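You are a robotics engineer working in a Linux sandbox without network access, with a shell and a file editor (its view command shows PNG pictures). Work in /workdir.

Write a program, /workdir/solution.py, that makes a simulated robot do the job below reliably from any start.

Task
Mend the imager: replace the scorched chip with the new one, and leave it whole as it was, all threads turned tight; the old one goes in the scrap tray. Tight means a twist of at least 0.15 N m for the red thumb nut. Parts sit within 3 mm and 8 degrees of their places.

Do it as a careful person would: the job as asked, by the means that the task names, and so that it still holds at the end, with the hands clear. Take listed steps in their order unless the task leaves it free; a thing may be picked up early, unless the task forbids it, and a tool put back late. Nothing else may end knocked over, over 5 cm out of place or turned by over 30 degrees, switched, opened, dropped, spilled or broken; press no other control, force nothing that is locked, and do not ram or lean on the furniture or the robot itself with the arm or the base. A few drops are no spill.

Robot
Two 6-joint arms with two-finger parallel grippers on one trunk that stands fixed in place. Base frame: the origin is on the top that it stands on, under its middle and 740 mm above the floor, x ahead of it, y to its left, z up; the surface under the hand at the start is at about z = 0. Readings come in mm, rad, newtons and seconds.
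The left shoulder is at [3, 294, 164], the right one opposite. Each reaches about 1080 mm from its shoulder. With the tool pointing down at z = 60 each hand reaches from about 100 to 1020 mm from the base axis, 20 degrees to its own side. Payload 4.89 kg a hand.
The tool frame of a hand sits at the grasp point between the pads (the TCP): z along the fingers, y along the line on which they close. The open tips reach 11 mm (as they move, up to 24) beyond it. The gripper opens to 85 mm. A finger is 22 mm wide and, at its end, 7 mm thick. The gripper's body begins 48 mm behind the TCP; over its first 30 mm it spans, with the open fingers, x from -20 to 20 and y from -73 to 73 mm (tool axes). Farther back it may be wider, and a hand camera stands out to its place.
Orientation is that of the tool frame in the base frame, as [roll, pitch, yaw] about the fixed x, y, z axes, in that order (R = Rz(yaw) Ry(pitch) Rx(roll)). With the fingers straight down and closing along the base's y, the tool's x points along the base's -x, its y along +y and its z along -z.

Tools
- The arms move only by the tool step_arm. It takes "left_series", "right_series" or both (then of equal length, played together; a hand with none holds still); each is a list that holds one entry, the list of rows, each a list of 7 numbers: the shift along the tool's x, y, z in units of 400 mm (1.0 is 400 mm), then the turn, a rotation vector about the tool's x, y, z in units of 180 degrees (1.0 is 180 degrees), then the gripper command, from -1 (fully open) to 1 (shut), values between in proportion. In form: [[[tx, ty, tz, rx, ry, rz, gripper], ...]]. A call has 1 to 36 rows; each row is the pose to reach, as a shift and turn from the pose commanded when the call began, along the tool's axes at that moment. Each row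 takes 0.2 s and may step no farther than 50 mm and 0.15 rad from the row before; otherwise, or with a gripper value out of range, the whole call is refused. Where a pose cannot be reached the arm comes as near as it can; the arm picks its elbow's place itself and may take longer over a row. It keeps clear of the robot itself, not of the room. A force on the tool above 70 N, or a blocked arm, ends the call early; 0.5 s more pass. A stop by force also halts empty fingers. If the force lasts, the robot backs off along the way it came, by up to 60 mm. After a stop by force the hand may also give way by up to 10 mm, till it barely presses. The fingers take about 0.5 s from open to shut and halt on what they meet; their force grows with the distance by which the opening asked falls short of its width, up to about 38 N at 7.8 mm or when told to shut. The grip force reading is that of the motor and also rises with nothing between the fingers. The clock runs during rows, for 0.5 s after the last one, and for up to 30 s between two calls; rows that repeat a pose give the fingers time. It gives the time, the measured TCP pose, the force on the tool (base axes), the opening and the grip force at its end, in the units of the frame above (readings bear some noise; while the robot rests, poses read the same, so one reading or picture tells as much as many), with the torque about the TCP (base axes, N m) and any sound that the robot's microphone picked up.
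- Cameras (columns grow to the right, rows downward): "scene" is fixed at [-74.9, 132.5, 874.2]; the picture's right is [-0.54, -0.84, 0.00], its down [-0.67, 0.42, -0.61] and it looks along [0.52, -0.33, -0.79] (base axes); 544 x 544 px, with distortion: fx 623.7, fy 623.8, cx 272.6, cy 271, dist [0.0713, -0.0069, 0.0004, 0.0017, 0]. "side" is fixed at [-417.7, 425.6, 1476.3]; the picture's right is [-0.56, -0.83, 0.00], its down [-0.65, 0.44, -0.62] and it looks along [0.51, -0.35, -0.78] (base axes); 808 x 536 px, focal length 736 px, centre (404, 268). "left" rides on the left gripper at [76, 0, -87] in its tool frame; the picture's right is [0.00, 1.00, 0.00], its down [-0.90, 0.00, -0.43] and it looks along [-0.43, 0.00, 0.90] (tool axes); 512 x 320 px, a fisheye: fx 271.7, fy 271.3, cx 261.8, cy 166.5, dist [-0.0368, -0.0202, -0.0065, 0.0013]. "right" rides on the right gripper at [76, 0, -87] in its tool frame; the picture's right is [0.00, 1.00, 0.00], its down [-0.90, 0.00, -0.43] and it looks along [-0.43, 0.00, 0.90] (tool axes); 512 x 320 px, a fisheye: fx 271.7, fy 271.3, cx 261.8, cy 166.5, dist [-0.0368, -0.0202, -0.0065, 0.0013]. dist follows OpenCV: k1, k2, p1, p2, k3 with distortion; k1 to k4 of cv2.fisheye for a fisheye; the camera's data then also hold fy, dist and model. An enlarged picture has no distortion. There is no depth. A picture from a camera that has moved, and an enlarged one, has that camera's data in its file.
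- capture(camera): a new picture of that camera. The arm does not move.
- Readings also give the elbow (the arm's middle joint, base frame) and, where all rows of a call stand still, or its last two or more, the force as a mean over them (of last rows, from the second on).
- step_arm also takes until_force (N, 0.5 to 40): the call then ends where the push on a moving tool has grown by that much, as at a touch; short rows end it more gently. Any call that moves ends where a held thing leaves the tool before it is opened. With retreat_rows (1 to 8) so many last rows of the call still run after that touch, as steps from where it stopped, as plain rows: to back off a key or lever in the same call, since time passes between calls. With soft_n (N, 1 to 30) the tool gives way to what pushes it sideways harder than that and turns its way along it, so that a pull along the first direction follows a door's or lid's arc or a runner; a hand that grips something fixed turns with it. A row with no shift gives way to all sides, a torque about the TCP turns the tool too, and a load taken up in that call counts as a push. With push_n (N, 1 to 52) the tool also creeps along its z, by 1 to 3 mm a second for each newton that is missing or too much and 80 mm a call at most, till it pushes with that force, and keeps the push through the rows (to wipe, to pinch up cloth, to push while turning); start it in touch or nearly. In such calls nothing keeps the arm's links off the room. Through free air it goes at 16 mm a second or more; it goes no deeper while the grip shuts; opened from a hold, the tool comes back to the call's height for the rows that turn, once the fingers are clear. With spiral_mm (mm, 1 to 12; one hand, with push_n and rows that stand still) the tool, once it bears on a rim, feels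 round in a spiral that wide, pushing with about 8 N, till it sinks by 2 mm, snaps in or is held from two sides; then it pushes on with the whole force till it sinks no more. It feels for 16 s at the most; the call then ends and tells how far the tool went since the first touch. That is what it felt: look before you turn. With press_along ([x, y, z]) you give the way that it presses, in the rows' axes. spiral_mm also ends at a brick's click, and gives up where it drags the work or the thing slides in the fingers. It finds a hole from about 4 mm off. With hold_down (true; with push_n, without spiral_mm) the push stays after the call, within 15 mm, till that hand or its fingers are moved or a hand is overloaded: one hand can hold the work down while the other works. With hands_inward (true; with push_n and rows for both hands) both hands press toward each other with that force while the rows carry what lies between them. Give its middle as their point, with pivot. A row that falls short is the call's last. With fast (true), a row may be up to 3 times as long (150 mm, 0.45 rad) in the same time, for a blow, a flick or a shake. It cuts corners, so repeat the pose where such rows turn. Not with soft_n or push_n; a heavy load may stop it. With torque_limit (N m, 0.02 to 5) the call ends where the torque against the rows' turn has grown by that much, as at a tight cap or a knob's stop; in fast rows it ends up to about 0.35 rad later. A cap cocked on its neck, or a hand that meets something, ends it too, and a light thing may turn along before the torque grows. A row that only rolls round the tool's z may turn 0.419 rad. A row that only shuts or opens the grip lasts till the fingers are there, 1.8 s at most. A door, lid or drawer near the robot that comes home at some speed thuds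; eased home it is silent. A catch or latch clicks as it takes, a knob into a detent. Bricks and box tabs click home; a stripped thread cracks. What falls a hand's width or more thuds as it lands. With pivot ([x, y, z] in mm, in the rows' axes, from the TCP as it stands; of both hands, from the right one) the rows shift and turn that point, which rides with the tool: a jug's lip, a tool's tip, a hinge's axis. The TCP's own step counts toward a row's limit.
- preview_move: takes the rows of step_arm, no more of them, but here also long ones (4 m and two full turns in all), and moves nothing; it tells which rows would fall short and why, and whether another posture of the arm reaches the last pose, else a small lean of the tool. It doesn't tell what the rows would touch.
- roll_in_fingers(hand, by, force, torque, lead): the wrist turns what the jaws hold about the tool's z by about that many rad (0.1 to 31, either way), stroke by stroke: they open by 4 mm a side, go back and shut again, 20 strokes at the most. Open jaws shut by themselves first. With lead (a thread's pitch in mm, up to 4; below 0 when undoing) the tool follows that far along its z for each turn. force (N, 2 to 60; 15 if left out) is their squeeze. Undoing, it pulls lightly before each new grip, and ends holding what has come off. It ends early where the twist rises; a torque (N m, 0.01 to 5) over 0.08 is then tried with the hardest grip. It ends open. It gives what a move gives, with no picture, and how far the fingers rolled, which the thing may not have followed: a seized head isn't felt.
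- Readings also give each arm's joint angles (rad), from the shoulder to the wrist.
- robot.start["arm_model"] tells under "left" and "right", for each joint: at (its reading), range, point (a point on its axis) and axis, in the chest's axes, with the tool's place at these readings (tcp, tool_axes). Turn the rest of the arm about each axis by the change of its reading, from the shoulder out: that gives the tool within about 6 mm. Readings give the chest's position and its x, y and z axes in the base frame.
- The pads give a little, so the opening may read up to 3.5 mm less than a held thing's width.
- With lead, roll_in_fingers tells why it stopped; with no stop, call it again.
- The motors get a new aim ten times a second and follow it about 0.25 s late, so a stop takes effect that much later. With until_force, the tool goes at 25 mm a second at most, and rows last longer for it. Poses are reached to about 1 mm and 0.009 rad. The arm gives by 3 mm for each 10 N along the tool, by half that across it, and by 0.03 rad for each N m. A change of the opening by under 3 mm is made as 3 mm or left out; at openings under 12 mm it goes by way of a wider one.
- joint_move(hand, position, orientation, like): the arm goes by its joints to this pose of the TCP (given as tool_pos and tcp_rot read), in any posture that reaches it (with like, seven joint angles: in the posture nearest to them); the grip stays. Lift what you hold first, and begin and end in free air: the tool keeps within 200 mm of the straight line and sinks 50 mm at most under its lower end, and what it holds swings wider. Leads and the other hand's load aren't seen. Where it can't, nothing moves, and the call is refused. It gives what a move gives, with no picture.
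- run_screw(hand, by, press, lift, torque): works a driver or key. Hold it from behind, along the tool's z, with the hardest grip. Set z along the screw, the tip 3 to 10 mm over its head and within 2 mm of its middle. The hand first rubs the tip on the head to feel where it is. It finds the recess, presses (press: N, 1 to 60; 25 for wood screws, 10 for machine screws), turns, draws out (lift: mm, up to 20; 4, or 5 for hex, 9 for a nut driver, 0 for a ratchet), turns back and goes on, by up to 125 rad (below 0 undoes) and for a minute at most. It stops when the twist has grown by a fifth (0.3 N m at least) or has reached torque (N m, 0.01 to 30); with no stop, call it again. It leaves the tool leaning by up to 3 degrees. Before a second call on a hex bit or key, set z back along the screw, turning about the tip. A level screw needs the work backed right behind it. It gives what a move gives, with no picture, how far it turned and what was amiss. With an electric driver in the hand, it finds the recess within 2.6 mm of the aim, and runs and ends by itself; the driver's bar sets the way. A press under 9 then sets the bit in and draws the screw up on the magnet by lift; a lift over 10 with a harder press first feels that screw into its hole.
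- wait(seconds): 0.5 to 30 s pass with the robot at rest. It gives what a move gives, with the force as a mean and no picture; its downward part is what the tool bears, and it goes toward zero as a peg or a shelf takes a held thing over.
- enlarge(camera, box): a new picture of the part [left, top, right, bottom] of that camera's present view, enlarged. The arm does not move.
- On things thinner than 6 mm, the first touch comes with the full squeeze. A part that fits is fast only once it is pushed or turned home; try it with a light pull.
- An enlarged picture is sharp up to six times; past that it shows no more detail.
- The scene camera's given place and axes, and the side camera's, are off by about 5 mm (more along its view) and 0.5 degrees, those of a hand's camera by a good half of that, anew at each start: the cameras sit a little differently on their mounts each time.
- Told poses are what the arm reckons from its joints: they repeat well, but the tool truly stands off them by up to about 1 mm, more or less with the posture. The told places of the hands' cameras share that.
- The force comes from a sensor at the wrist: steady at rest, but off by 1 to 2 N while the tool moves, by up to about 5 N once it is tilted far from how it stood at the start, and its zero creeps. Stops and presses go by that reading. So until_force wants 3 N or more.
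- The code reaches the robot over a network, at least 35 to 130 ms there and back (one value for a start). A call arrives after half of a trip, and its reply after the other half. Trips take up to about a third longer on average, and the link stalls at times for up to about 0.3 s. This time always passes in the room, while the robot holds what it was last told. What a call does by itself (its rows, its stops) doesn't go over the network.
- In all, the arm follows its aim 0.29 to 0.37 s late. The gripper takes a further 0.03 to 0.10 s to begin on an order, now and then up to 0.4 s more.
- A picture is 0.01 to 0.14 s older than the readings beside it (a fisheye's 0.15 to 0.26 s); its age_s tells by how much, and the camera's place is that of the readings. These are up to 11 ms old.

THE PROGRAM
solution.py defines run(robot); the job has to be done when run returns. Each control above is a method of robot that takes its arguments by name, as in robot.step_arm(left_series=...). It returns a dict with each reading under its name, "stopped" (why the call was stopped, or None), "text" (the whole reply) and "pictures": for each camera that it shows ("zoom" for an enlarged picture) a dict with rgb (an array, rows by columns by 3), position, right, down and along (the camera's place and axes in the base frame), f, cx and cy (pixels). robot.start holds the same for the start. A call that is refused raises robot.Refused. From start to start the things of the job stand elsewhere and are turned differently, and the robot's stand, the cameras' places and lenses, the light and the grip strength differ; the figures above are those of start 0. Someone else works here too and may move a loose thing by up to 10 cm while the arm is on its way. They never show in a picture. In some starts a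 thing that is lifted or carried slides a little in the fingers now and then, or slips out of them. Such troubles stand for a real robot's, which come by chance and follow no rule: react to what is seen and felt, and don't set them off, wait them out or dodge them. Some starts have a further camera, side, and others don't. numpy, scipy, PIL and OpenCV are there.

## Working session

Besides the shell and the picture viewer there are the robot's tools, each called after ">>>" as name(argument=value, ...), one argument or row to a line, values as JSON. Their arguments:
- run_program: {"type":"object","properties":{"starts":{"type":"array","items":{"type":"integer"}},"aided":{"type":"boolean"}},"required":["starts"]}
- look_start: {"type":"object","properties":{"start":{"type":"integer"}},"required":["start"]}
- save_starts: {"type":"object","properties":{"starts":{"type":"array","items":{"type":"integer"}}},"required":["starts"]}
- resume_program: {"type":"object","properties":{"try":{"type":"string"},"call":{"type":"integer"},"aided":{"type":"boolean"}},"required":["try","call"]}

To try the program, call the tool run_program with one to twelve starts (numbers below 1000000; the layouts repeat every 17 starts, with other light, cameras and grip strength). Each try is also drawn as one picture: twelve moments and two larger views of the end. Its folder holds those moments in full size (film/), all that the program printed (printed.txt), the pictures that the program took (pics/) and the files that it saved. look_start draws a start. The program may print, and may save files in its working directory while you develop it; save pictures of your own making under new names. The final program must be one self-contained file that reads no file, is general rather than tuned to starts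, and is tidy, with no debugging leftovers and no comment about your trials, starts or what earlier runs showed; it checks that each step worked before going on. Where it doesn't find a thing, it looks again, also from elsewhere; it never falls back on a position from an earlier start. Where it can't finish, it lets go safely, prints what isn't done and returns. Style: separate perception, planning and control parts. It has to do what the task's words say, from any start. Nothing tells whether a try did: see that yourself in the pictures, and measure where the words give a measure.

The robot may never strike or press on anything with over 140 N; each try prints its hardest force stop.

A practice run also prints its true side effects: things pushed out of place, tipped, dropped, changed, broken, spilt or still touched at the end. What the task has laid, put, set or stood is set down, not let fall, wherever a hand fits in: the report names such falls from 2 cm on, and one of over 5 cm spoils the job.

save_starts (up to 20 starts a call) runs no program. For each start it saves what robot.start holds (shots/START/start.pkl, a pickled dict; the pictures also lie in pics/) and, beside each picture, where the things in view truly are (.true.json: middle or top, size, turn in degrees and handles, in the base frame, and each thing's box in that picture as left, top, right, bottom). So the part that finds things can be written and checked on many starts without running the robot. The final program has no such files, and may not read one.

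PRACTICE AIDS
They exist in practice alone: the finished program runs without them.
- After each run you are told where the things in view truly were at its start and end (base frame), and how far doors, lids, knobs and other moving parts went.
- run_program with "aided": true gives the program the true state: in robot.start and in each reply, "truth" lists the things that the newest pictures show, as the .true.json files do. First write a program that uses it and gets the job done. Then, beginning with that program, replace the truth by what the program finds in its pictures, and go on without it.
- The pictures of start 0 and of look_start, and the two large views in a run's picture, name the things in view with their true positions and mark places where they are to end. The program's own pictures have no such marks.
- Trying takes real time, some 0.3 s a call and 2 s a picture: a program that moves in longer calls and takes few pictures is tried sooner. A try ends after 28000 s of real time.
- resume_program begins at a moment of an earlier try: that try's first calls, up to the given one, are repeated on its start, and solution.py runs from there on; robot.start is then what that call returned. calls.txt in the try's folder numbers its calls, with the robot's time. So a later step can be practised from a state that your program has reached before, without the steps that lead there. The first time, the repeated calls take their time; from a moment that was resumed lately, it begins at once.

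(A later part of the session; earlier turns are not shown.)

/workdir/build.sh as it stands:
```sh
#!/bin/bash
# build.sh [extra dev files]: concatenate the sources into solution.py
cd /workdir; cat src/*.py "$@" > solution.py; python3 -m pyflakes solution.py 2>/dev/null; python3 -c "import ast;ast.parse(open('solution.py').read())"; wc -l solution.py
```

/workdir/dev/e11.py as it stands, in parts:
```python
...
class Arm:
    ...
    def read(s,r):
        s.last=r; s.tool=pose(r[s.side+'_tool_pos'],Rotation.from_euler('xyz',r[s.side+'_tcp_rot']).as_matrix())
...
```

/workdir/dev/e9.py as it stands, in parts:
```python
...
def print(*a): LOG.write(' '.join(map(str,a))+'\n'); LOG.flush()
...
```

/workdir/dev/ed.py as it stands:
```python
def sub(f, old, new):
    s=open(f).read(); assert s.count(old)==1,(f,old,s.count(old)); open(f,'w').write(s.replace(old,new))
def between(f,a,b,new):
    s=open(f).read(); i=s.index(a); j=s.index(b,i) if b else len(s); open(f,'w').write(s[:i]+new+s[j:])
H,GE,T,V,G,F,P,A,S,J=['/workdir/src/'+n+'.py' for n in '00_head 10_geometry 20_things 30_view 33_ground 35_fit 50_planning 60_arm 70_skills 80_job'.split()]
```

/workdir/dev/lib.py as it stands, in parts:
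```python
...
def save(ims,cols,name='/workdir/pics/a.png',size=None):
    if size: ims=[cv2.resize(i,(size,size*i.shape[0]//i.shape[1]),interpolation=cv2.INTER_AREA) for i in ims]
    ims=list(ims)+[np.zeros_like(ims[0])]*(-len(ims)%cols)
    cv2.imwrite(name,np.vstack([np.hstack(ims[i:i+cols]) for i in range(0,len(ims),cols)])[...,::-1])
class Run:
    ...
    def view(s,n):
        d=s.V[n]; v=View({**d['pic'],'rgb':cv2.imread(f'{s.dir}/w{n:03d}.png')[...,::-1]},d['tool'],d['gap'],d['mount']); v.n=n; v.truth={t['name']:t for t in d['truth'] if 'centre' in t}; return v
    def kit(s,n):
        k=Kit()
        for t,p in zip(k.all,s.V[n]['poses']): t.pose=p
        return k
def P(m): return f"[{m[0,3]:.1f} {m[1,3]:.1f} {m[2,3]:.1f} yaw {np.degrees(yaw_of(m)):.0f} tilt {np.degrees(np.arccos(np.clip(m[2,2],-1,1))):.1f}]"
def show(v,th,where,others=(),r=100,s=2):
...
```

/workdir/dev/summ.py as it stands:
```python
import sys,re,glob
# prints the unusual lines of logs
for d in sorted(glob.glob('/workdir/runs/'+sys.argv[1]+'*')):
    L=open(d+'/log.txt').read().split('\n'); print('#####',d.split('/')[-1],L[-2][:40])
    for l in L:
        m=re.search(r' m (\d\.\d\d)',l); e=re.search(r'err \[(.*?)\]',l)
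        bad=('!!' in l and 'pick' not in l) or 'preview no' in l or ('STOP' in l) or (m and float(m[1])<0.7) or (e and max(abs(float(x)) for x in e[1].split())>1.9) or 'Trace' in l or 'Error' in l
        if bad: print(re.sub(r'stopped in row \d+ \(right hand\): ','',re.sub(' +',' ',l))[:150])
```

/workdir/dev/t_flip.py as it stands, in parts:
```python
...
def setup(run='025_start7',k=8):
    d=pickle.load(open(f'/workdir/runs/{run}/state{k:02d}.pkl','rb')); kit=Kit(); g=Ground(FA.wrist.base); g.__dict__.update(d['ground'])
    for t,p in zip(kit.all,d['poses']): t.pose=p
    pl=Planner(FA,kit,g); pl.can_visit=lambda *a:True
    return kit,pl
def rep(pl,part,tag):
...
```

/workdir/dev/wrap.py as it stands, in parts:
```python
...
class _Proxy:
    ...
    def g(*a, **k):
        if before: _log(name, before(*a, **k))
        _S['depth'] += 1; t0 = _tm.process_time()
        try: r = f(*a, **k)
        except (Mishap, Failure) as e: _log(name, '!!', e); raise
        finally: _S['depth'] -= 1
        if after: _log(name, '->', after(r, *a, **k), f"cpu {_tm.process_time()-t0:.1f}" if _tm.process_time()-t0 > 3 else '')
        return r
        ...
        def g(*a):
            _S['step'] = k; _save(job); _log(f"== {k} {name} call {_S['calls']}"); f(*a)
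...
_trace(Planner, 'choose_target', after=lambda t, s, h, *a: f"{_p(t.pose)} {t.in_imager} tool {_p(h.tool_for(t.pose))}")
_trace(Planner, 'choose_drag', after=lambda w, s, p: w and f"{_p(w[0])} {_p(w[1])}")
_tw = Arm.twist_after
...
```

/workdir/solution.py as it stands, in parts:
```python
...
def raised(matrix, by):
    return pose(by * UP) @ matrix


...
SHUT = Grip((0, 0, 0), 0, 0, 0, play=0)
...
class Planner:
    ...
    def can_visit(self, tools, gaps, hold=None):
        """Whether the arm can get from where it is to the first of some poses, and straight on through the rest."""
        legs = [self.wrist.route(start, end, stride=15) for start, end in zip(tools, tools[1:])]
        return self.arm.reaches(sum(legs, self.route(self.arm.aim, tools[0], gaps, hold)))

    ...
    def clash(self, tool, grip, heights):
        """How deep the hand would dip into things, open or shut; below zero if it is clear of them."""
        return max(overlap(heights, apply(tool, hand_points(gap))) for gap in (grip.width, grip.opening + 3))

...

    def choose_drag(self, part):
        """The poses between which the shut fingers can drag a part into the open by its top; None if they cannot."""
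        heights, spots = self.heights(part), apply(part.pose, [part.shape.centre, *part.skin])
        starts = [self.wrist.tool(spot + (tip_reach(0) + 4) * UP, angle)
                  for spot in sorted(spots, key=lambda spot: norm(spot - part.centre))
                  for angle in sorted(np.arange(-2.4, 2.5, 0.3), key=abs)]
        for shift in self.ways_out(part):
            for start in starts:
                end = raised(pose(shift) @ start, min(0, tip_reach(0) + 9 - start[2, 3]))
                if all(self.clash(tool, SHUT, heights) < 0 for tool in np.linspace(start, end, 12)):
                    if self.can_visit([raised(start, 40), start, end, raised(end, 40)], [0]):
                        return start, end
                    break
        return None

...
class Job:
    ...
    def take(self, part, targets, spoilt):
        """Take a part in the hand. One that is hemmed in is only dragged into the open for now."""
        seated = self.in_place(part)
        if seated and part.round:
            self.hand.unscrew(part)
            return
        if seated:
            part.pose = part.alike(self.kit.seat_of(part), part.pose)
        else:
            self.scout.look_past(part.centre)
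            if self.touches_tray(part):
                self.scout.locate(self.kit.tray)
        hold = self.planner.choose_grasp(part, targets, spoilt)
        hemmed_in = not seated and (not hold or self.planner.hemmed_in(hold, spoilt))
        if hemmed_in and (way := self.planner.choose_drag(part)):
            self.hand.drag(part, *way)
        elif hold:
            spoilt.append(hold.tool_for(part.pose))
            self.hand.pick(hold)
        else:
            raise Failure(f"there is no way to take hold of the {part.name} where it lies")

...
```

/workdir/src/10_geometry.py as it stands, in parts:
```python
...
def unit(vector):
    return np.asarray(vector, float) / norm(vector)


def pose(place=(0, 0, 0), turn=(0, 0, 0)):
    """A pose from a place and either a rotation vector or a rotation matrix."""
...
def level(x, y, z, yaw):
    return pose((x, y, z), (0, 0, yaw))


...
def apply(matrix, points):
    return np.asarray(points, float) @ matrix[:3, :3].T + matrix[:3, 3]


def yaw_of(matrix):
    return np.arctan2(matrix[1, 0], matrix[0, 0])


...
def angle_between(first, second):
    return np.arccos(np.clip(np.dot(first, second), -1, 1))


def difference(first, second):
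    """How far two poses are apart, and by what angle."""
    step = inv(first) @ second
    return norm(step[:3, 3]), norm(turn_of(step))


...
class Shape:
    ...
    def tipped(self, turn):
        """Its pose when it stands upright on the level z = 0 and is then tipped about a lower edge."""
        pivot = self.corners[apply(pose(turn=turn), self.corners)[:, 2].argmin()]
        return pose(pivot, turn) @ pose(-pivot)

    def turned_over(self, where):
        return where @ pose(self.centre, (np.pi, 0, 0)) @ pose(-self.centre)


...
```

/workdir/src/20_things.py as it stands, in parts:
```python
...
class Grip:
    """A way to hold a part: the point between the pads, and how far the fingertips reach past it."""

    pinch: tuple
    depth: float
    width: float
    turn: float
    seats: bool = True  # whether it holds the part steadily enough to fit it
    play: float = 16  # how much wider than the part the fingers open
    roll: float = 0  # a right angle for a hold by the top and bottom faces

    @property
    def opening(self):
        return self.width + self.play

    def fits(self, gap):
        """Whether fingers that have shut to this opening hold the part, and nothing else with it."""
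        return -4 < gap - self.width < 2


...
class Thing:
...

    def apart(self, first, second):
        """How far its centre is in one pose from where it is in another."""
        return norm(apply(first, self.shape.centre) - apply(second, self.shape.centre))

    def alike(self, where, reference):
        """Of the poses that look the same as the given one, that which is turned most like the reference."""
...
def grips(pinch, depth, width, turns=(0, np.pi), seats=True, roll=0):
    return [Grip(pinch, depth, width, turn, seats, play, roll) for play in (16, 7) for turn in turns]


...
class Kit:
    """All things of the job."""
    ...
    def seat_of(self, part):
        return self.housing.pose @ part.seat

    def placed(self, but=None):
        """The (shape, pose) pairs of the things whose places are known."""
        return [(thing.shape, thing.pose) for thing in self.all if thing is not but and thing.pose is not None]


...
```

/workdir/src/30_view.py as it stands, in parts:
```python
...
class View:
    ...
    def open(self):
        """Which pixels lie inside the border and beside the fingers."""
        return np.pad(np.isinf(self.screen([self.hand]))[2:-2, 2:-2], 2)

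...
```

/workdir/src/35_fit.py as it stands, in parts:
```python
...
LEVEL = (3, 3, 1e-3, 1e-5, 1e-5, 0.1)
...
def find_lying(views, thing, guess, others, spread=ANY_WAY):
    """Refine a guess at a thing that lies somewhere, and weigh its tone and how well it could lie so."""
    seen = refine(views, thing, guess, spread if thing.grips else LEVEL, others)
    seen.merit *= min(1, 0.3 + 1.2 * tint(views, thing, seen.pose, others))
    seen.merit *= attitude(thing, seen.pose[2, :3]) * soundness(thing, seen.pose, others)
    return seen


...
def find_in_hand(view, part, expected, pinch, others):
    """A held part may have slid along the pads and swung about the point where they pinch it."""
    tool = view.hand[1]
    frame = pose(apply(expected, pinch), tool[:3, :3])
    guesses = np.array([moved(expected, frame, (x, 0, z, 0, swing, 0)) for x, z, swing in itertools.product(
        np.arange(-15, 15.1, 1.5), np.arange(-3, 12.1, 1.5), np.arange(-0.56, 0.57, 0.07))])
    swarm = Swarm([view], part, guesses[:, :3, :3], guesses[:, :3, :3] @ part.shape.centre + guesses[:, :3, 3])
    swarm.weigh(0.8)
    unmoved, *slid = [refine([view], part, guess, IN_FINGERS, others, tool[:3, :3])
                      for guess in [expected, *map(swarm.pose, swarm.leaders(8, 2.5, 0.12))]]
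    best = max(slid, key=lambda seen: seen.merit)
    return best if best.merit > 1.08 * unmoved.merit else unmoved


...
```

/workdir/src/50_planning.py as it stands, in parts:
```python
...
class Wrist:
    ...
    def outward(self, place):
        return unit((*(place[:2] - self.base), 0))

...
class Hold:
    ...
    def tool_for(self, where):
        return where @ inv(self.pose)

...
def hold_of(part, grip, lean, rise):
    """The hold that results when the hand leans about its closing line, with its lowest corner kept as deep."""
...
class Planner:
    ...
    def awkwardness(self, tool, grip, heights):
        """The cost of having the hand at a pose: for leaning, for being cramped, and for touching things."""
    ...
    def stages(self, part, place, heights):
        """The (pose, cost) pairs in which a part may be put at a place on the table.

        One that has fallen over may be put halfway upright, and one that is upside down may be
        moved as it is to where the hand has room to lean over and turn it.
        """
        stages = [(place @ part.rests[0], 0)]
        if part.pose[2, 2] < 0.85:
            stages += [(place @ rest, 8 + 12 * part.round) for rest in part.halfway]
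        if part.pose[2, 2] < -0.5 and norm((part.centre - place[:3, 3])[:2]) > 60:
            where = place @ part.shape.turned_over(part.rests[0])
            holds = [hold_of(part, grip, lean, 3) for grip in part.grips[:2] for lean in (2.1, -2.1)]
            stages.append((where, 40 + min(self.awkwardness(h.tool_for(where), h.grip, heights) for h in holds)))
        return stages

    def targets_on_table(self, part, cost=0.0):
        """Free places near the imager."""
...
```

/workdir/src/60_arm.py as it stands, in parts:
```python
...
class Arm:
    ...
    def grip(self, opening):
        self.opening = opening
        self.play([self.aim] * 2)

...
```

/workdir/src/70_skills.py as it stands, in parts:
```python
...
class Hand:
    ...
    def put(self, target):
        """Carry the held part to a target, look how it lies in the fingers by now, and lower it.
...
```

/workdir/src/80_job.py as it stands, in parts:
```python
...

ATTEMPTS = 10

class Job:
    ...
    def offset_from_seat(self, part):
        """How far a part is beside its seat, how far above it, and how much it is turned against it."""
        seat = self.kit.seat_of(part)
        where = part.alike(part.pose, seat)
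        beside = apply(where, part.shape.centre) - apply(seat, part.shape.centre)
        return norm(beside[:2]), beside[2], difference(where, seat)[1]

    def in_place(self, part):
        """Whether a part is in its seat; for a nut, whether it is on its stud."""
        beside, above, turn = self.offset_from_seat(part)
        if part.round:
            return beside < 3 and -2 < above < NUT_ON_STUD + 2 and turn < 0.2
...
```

View /workdir/pics/a.png

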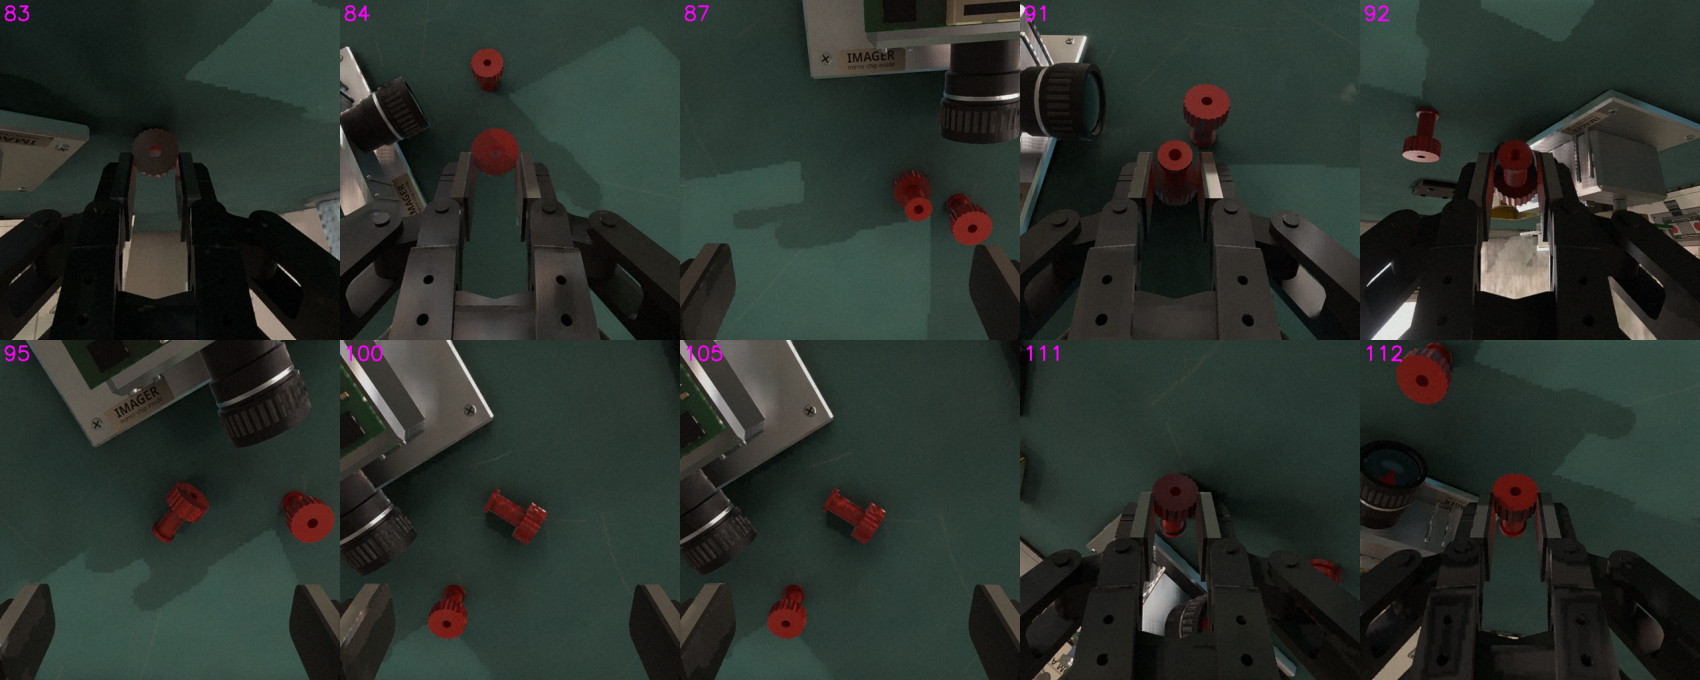

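```bash
cd /workdir && cat > /tmp/t1.py <<'E'
exec(open('/workdir/dev/lib.py').read())
r=Run('043_start313')
ims=[]
for ns in ([25,26],[27,28],[29,30]):
    k=r.kit(ns[-1]); th=k.plate; vs=[r.view(n) for n in ns]; o=k.placed(th); g=k.seat_of(th)
    a=find_lying(vs,th,g,o); b=find_lying(vs,th,g,o,LEVEL); c=find_lying(vs,th,level(*a.pose[:2,3],72,yaw_of(a.pose)),o,LEVEL)
    print(ns,P(a.pose),round(a.merit,2),P(b.pose),round(b.merit,2),P(c.pose),round(c.merit,2), vs[0].truth['backing plate']['centre'], P(k.board.pose))
    ims+=[show(v,th,a.pose,o,130) for v in vs]
save(ims,3)
r=Run('043_start221')
for n in (83,84):
    v=r.view(n); print(n, v.hand[1][:3,3], v.truth['red thumb nut'])
E
python3 /tmp/t1.py
```

```text
[25, 26] [242.5 -183.0 73.0 yaw -45 tilt 6.6] 0.81 [242.3 -183.1 72.0 yaw -45 tilt 0.0] 0.7 [242.3 -183.1 72.0 yaw -45 tilt 0.0] 0.7 [242.0, -182.0, 76.0] [241.9 -183.7 70.0 yaw -45 tilt 0.0]
[27, 28] [242.0 -183.1 72.9 yaw -44 tilt 7.1] 0.81 [241.7 -183.5 72.0 yaw -44 tilt 0.0] 0.78 [241.7 -183.5 72.0 yaw -44 tilt 0.0] 0.77 [241.0, -182.0, 76.0] [241.9 -183.7 70.0 yaw -45 tilt 0.0]
[29, 30] [242.8 -183.8 72.1 yaw -45 tilt 0.6] 0.9 [242.9 -183.7 72.0 yaw -45 tilt 0.0] 0.89 [242.9 -183.7 72.0 yaw -45 tilt 0.0] 0.89 [243.0, -182.0, 76.0] [241.9 -183.7 70.0 yaw -45 tilt 0.0]
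83 [283.3   9.3  34.5] {'name': 'red thumb nut', 'centre': [297.0, 23.0, 10.0], 'size': [23.0, 23.0, 32.0], 'yaw': -50.0, 'tilt': 81, 'foot_top_z': [-8.0, 27.0]}
84 [250.  -16.7  82.8] {'name': 'red thumb nut', 'centre': [239.0, -35.0, 60.0], 'size': [23.0, 23.0, 32.0], 'yaw': -3.0, 'tilt': 2, 'foot_top_z': [44.0, 77.0]}
```

View /workdir/pics/a.png

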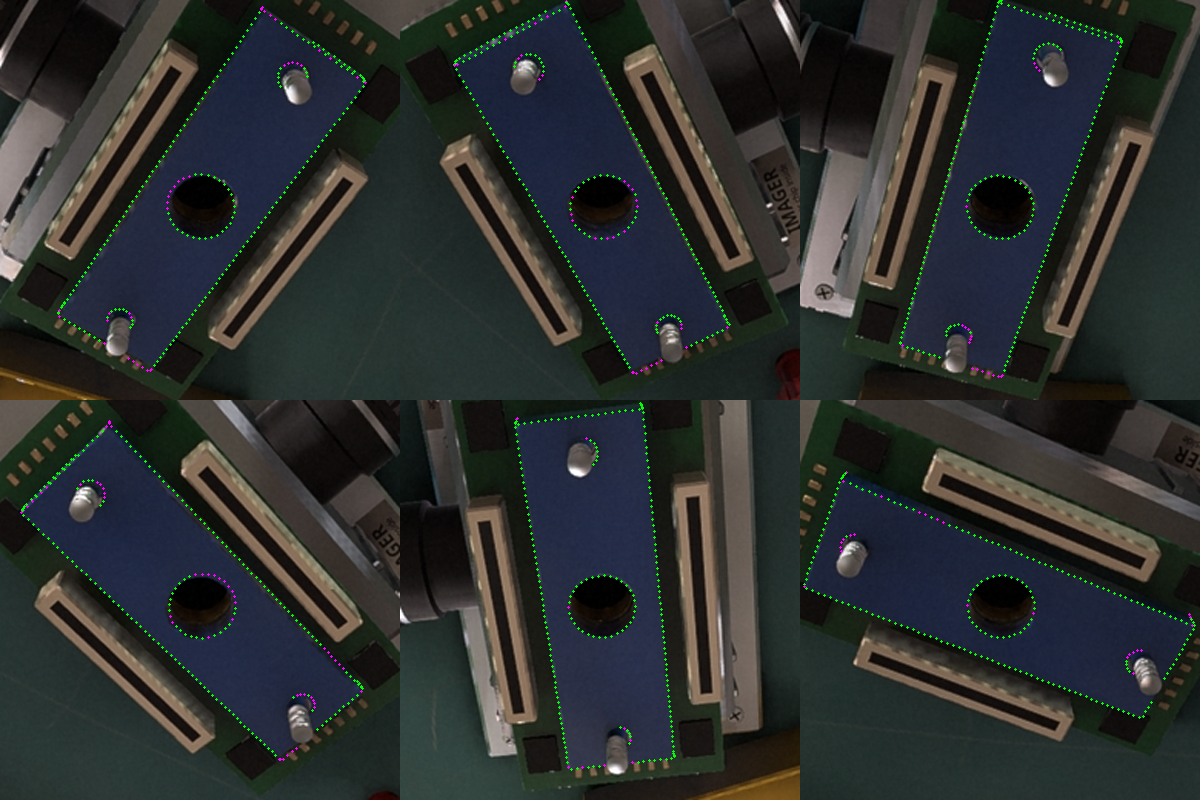

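```bash
cd /workdir && python3 - <<'E'
exec(open('dev/ed.py').read())
sub(J,'''        """How far a part is beside its seat, how far above it, and how much it is turned against it."""
        seat = self.kit.seat_of(part)
        where = part.alike(part.pose, seat)
        beside = apply(where, part.shape.centre) - apply(seat, part.shape.centre)
        return norm(beside[:2]), beside[2], difference(where, seat)[1]
''','''        """How far a part is beside its seat, how far above it, and how much it is turned against it.

        The pictures tell little of how a narrow part is rolled; on the studs its height tells that.
        """
        seat = self.kit.seat_of(part)
        where = part.alike(part.pose, seat)
        beside = apply(where, part.shape.centre) - apply(seat, part.shape.centre)
        turn = angle_between(where[:3, 0], seat[:3, 0]) if part in self.kit.stack else difference(where, seat)[1]
        return norm(beside[:2]), beside[2], turn
''')
sub(J,'ATTEMPTS = 10','ATTEMPTS = 16')
sub(F,'''    """A held part may have slid along the pads and swung about the point where they pinch it."""
''','''    """A held part may have slid along the pads and swung about the point where they pinch it.

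    A nut that is seen end on looks much the same however it has swung, so it is given more credit for staying put.
    """
''')
sub(F,'''    return best if best.merit > 1.08 * unmoved.merit else unmoved
''','''    end_on = part.round and abs(unit(view.eye - frame[:3, 3]) @ expected[:3, 2]) > 0.9
    return best if best.merit > (1.4 if end_on else 1.08) * unmoved.merit else unmoved
''')
sub(P,'''        One that has fallen over may be put halfway upright, and one that is upside down may be
        moved as it is to where the hand has room to lean over and turn it.
        """
        stages = [(place @ part.rests[0], 0)]
        if part.pose[2, 2] < 0.85:
            stages += [(place @ rest, 8 + 12 * part.round) for rest in part.halfway]
        if part.pose[2, 2] < -0.5 and norm((part.centre - place[:3, 3])[:2]) > 60:
            where = place @ part.shape.turned_over(part.rests[0])
            holds = [hold_of(part, grip, lean, 3) for grip in part.grips[:2] for lean in (2.1, -2.1)]
            stages.append((where, 40 + min(self.awkwardness(h.tool_for(where), h.grip, heights) for h in holds)))
        return stages
''','''        One that has fallen over may be let go so tipped that it falls upright. A nut may be laid on its
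        side, and a part that is upside down may be moved as it is, where the hand has room to right it.
        """
        def righting(where, lean):
            holds = [hold_of(part, grip, side * lean, 3) for grip in part.grips for side in (1, -1)
                     if grip.turn in (0, np.pi) and grip.seats]
            return min(self.awkwardness(hold.tool_for(where), hold.grip, heights) for hold in holds)

        stages = [(place @ part.rests[0], 0)]
        if part.pose[2, 2] < 0.85 and part.round:
            cost = 16 + righting(place @ part.rests[1], 0.7)
            stages += [(place @ part.rests[1] @ level(0, 0, 0, k * np.pi / 6), cost) for k in range(12)]
        elif part.pose[2, 2] < 0.85:
            stages += [(place @ part.shape.tipped(side * np.array(turn)), 8)
                       for side in (1, -1) for turn in ((0.9, 0, 0), (0, 1.33, 0))]
        if part.pose[2, 2] < -0.5 and norm((part.centre - place[:3, 3])[:2]) > 60:
            where = place @ part.shape.turned_over(part.rests[0])
            stages.append((where, 40 + righting(where, 2.1)))
        return stages
''')
s=open(T).read()
i=s.index('    @property\n    def halfway'); j=s.index('    def apart(')
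open(T,'w').write(s[:i]+s[j:])
E
cat dev/t_flip.py | head -50
```

```text
exec(open('/workdir/dev/lib.py').read())
st=pickle.load(open('/workdir/shots/7/start.pkl','rb'))
class FA: wrist=Wrist(st['arm_model']['right'])
def setup(run='025_start7',k=8):
    d=pickle.load(open(f'/workdir/runs/{run}/state{k:02d}.pkl','rb')); kit=Kit(); g=Ground(FA.wrist.base); g.__dict__.update(d['ground'])
    for t,p in zip(kit.all,d['poses']): t.pose=p
    pl=Planner(FA,kit,g); pl.can_visit=lambda *a:True
    return kit,pl
def rep(pl,part,tag):
    t0=time.time(); tg=pl.targets_on_table(part); h=pl.choose_grasp(part,tg,[])
    s=f"{part.name:14s} {tag:8s} "
    if h:
        tool=h.tool_for(part.pose); t=pl.choose_target(h,tg); t2=h.tool_for(t.pose)
        s+=f"pinch {h.grip.pinch} w{h.grip.width}+{h.grip.play} tool z{tool[2,3]:.0f} tilt {angle_between(tool[:3,2],-UP):.2f} camz {tool[2,0]:.1f} side {tool[2,1]:.2f} clash {pl.clash(tool,h.grip,pl.heights(part)):.1f} hem {pl.hemmed_in(h,[])} -> tilt {np.degrees(np.arccos(t.pose[2,2])):.0f} tool z{t2[2,3]:.0f} tilt {angle_between(t2[:3,2],-UP):.2f} clash {pl.clash(t2,h.grip,pl.heights(part)):.1f}"
    else: s+='NONE'
    if not h or pl.hemmed_in(h,[]): w=pl.choose_drag(part); s+=f" drag {w and (w[1]-w[0])[:2,3].round()}"
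    print(s,f'{time.time()-t0:.0f}s')
if __name__=='__main__':
  for name in ('frame','plate','board','cooler','new_chip','nut'):
    kit,pl=setup(); part=kit.nuts[1] if name=='nut' else getattr(kit,name); home=part.pose
    for tag,turn in (('flip',(np.pi,0,0)),('edge',(np.pi/2,0,0)),('end',(0,np.pi/2 if name!='nut' else 1.4,0))):
        if tag=='end' and name in('board','cooler') or tag=='edge' and name=='nut' or tag=='flip' and name=='plate': continue
        part.pose=level(*home[:2,3],0,0.4)@part.shape.resting(turn); rep(pl,part,tag)
  R=Run('035_start7')
  for n,name in ((10,'frame'),(18,'new_chip'),(69,'plate')):
    kit,pl=setup(); pl.kit=kit=R.kit(n); rep(pl,getattr(kit,name),f'w{n}')
```

```bash
cd /workdir && cat > /tmp/t2.py <<'E'
__name__='x'
exec(open('/workdir/dev/t_flip.py').read())
print([g.turn in (0,np.pi) for g in Kit().nuts[0].grips][:12])
R=Run('043_start221')
for n in (83,91,96,101):
    kit,pl=setup('043_start221',13); pl.kit=kit=R.kit(n); part=kit.nuts[0]; print(P(part.pose)); rep(pl,part,f'w{n}')
    tg=pl.targets_on_table(part)
    ly=sorted([t for t in tg if abs(t.pose[2,2])<.5],key=lambda t:t.cost)
    print([(t.pose[:2,3].round().tolist(), round(float(pl.wrist.outward(t.pose[:3,3])@t.pose[:3,2]),1), round(float(t.cost),1)) for t in ly[::12][:5]+ly[::12][-12::4]])
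E
python3 /tmp/t2.py; python3 dev/t_flip.py | cut -c1-200
```

```text
[True, False, False, False, False, False, True, False, False, False, False, False]
[310.2 31.2 6.9 yaw -74 tilt 80.8]
thumb nut      w83      pinch (0, 0, 27) w22+16 tool z34 tilt 0.72 camz -0.6 side 0.10 clash -1.3 hem False -> tilt 0 tool z38 tilt 0.70 clash -12.3 5s
[([232.0, -50.0], 1.0, 19.4), ([254.0, -28.0], -0.8, 19.5), ([240.0, -52.0], 0.9, 19.5), ([234.0, -154.0], -0.4, 19.5), ([248.0, -50.0], 0.5, 19.5), ([240.0, -20.0], -0.9, inf), ([226.0, -44.0], 0.8, inf), ([426.0, -186.0], 0.5, inf)]
[222.5 -70.9 31.9 yaw -118 tilt 179.5]
thumb nut      w91      pinch (0, 0, 27) w22+16 tool z22 tilt 1.04 camz 0.9 side -0.01 clash -0.3 hem False -> tilt 80 tool z24 tilt 0.70 clash 1.5 1s
[([232.0, -50.0], 1.0, 19.4), ([254.0, -28.0], -0.8, 19.5), ([240.0, -52.0], 0.9, 19.5), ([234.0, -154.0], -0.4, 19.5), ([248.0, -50.0], 0.5, 19.5), ([240.0, -20.0], -0.9, inf), ([226.0, -44.0], 0.8, inf), ([426.0, -186.0], 0.5, inf)]
[230.9 -23.6 6.5 yaw 11 tilt 80.5]
thumb nut      w96      pinch (0, 0, 27) w22+16 tool z30 tilt 0.01 camz 0.0 side 0.01 clash -4.8 hem False -> tilt 80 tool z31 tilt 0.00 clash -6.0 5s
[([232.0, -50.0], 1.0, 19.4), ([254.0, -28.0], -0.8, 19.5), ([240.0, -52.0], 0.9, 19.5), ([234.0, -154.0], -0.4, 19.5), ([248.0, -50.0], 0.5, 19.5), ([240.0, -20.0], -0.9, inf), ([226.0, -44.0], 0.8, inf), ([426.0, -186.0], 0.5, inf)]
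[255.5 -159.9 7.2 yaw -75 tilt 81.1]
thumb nut      w101     pinch (0, 0, 27) w22+16 tool z32 tilt 0.31 camz -0.3 side -0.00 clash -5.4 hem False -> tilt 0 tool z30 tilt 1.10 clash -9.4 5s
[([232.0, -50.0], 1.0, 19.4), ([254.0, -28.0], -0.8, 19.5), ([240.0, -52.0], 0.9, 19.5), ([234.0, -154.0], -0.4, 19.5), ([248.0, -50.0], 0.5, 19.5), ([240.0, -20.0], -0.9, inf), ([226.0, -44.0], 0.8, inf), ([426.0, -186.0], 0.5, inf)]
contact frame  flip     pinch (0, 0, 5) w36+16 tool z25 tilt 0.04 camz 0.0 side -0.00 clash -1.0 hem False -> tilt 180 tool z25 tilt 0.04 clash -1.0 1s
contact frame  edge     pinch (0, 13, 4.0) w8+16 tool z52 tilt 0.04 camz 0.0 side -0.00 clash -27.0 hem False -> tilt 52 tool z43 tilt 0.67 clash -10.8 1s
contact frame  end      pinch (0, 0, 5) w36+16 tool z66 tilt 0.17 camz 0.2 side -0.00 clash -41.5 hem False -> tilt 76 tool z66 tilt 0.07 clash -41.6 2s
backing plate  edge     pinch (0, 9, 4.0) w8+16 tool z44 tilt 0.04 camz 0.0 side -0.00 clash -19.0 hem False -> tilt 52 tool z37 tilt 0.67 clash -4.6 2s
backing plate  end      pinch (0, 0, 5) w28+16 tool z67 tilt 0.07 camz 0.1 side -0.00 clash -42.0 hem False -> tilt 76 tool z66 tilt 0.17 clash -40.5 2s
driver board   flip     pinch (0, 0, 7) w55+16 tool z24 tilt 0.74 camz 0.7 side 0.00 clash -1.2 hem False -> tilt 76 tool z57 tilt 1.07 clash -2.8 1s
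driver board   edge     pinch (0, 23.5, 6.5) w13+16 tool z73 tilt 0.04 camz -0.0 side -0.00 clash -47.5 hem False -> tilt 52 tool z61 tilt 0.67 clash -27.2 1s
cooler         flip     pinch (0, 0, 12) w34+16 tool z25 tilt 0.84 camz 0.7 side 0.00 clash -1.3 hem False -> tilt 76 tool z53 tilt 0.97 clash -6.5 1s
cooler         edge     pinch (0, 9, 10.0) w20+16 tool z47 tilt 0.04 camz 0.0 side -0.00 clash -22.0 hem False -> tilt 52 tool z43 tilt 0.67 clash -7.7 1s
new chip       flip     pinch (0, 0, 6) w32+16 tool z22 tilt 1.04 camz 0.9 side -0.00 clash -0.7 hem False -> tilt 76 tool z32 tilt 0.77 clash -6.9 1s
new chip       edge     pinch (0, 0, 6) w42+16 tool z37 tilt 0.67 camz 0.6 side -0.00 clash -12.7 hem False -> tilt 52 tool z36 tilt 0.00 clash -10.9 2s
new chip       end      pinch (0, 0, 6) w32+16 tool z44 tilt 0.37 camz -0.4 side 0.00 clash -17.7 hem False -> tilt 76 tool z44 tilt 0.13 clash -19.3 2s
thumb nut      flip     pinch (0, 0, 27) w22+16 tool z28 tilt 0.14 camz 0.1 side -0.00 clash -2.0 hem False -> tilt 180 tool z28 tilt 0.14 clash -2.0 2s
thumb nut      end      pinch (0, 0, 27) w22+16 tool z33 tilt 0.30 camz -0.3 side 0.00 clash -5.9 hem False -> tilt 0 tool z31 tilt 1.10 clash -9.7 4s
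contact frame  w10      NONE drag None 0s
new chip       w18      pinch (0, 0, 6) w42+16 tool z44 tilt 0.70 camz 0.6 side 0.01 clash 3.1 hem True -> tilt 52 tool z40 tilt 0.70 clash -16.0 drag None 1s
backing plate  w69      pinch (44, 0, 5) w28+16 tool z87 tilt 0.01 camz -0.0 side -0.00 clash -38.2 hem False -> tilt 0 tool z27 tilt 0.00 clash -3.3 1s
```

```bash
cd /workdir && python3 - <<'E'
exec(open('dev/ed.py').read())
sub(P,'''    def choose_drag(self, part):
        """The poses between which the shut fingers can drag a part into the open by its top; None if they cannot."""
''','''    def choose_drag(self, part, spoilt):
        """Untried poses between which the shut fingers can drag a part into the open by its top; else None."""
''')
sub(P,'''                if all(self.clash(tool, SHUT, heights) < 0 for tool in np.linspace(start, end, 12)):
                    if self.can_visit([raised(start, 40), start, end, raised(end, 40)], [0]):
''','''                if all(self.clash(tool, SHUT, heights) < 0 for tool in np.linspace(start, end, 12)):
                    untried = all(difference(end, tried)[0] > 0.6 * norm(shift) for tried in spoilt)
                    if untried and self.can_visit([raised(start, 40), start, end, raised(end, 40)], [0]):
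''')
sub(J,'''(way := self.planner.choose_drag(part)):
''','''(way := self.planner.choose_drag(part, spoilt)):
            spoilt.append(way[1])
''')
E
sed -i 's/lambda w, s, p: w and/lambda w, s, p, *a: w and/' dev/wrap.py; sed -i 's/pl.choose_drag(part)/pl.choose_drag(part,[])/' dev/t_flip.py; sed -i "s/ or 'preview no' in l or ('STOP' in l) or (m and float(m\[1\])<0.7)/ or 'passed its' in l or 'left the' in l or 'drag' in l or (m and float(m[1])<0.55)/" dev/summ.py; ./build.sh; awk 'length > 120' solution.py; cat dev/drops.py
```

```text
1865 solution.py
def _run(robot):
    job = Job(robot); a, kit, pl, hand = job.arm, job.kit, job.planner, job.hand
    d = _pk.load(open(f'/workdir/runs/{_FROM[0]}/state{_FROM[1]:02d}.pkl', 'rb'))
    for t, p in zip(kit.all, d['poses']): t.pose = p
    job.ground.__dict__.update(d['ground']); job.scout.mount = d['mount']; a.opening = min(a.gap, 85)
    rng = np.random.default_rng(_SEED); out = open('drops.txt', 'w')
    for n, (name, kind) in enumerate(_DROPS):
        part = kit.nuts[1] if name == 'nut' else getattr(kit, name)
        for _ in range(4):
            with suppress(Failure), job.attempt('setup'):
                if not hand.hold:
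                    job.scout.locate(part); job.take(part, pl.targets_on_table(part), [])
                if hand.hold:
                    if kind == 'tray':
                        e = rng.uniform(-1, 1, 2); e /= np.abs(e).max(); xy = apply(kit.tray.pose, (*(e * (63, 48) + rng.normal(size=2) * 12), 0))
                    elif kind == 'edge':
                        e = rng.uniform(-1, 1, 2); e /= np.abs(e).max(); xy = apply(kit.housing.pose, (*(e * (62, 42) + rng.normal(size=2) * 8), 0))
                    elif kind == 'top': xy = apply(kit.housing.pose, (*(rng.normal(size=2) * (18, 12)), 0))
                    elif kind == 'free': xy = part.pose[:3, 3]
                    else: xy = getattr(kit, kind).centre + rng.normal(size=3) * 18
                    tools = [a.wrist.tool((*xy[:2], 0), np.clip(a.wrist.angle(a.aim) + k, -2.6, 2.6)) for k in rng.normal(size=8) * 0.7]
                    tools = [raised(t, max(pl.shortfalls([t], [hand.hold.grip.width], hand.hold)[0], rng.uniform(70, 135))) for t in tools]
                    tool = next(t for t in tools if pl.can_visit([t], [hand.hold.grip.width], hand.hold))
                    if kind == 'free': tool = tool @ pose(turn=(0, rng.choice([-1, 1]) * rng.uniform(0.4, 0.9), 0)); tool = raised(tool, 50)
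                    hand.travel(tool, 0); a.grip(hand.hold.grip.opening); hand.recover(); break
        _log(f'== DROP {n} {name} {kind} call {_S["calls"]}'); t0, w0 = _S['clock'], len(_V); _S['step'] = 20 + n; _save(job); lifted = []
        def arrived(p): return bool(lifted) and job.on_table(p)
        def targets(p):
            if hand.hold: lifted.append(1)
            return pl.targets_on_table(p)
        try: job.bring(part, targets, arrived); res = 'ok'
        except Failure as e: res = f'FAIL {e}'
        T = [min(c, key=lambda t: norm(t['centre'] - v['tool'][:3, 3])) for v in _V[w0:] if (c := [t for t in v['truth'] if t['name'] == _NAMES.get(part.name, part.name) and 'centre' in t])]
        out.write(f"{n} {name} {kind} w{w0} {res} {_S['clock'] - t0:.0f}s landed {T and (T[0]['centre'], T[0]['tilt'])} ended {T and (T[-1]['centre'], T[-1]['tilt'])}\n"); out.flush()
        if res != 'ok':
            if hand.hold: job.withdraw()
            for k in range(n + 1, len(_DROPS)):
                if _DROPS[k][0] == name: _DROPS[k] = (_SPARE.pop() if _SPARE else 'nut', _DROPS[k][1])
    job.withdraw()
```

```bash
cd /workdir && cat > /tmp/t3.py <<'E'
exec(open('/workdir/dev/lib.py').read())
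r=Run('043_start221'); v=r.view(84); k=r.kit(84); n=k.nuts[0]
e=level(239.3,-36,44.4,0); s=find_in_hand(v,n,e,(0,0,27),k.placed(n)); print(P(s.pose),s.merit)
E
python3 /tmp/t3.py; ./build.sh dev/wrap.py
```

```text
[238.8 -37.3 44.0 yaw -0 tilt 2.8] 0.6201353922815319
1950 solution.py
```

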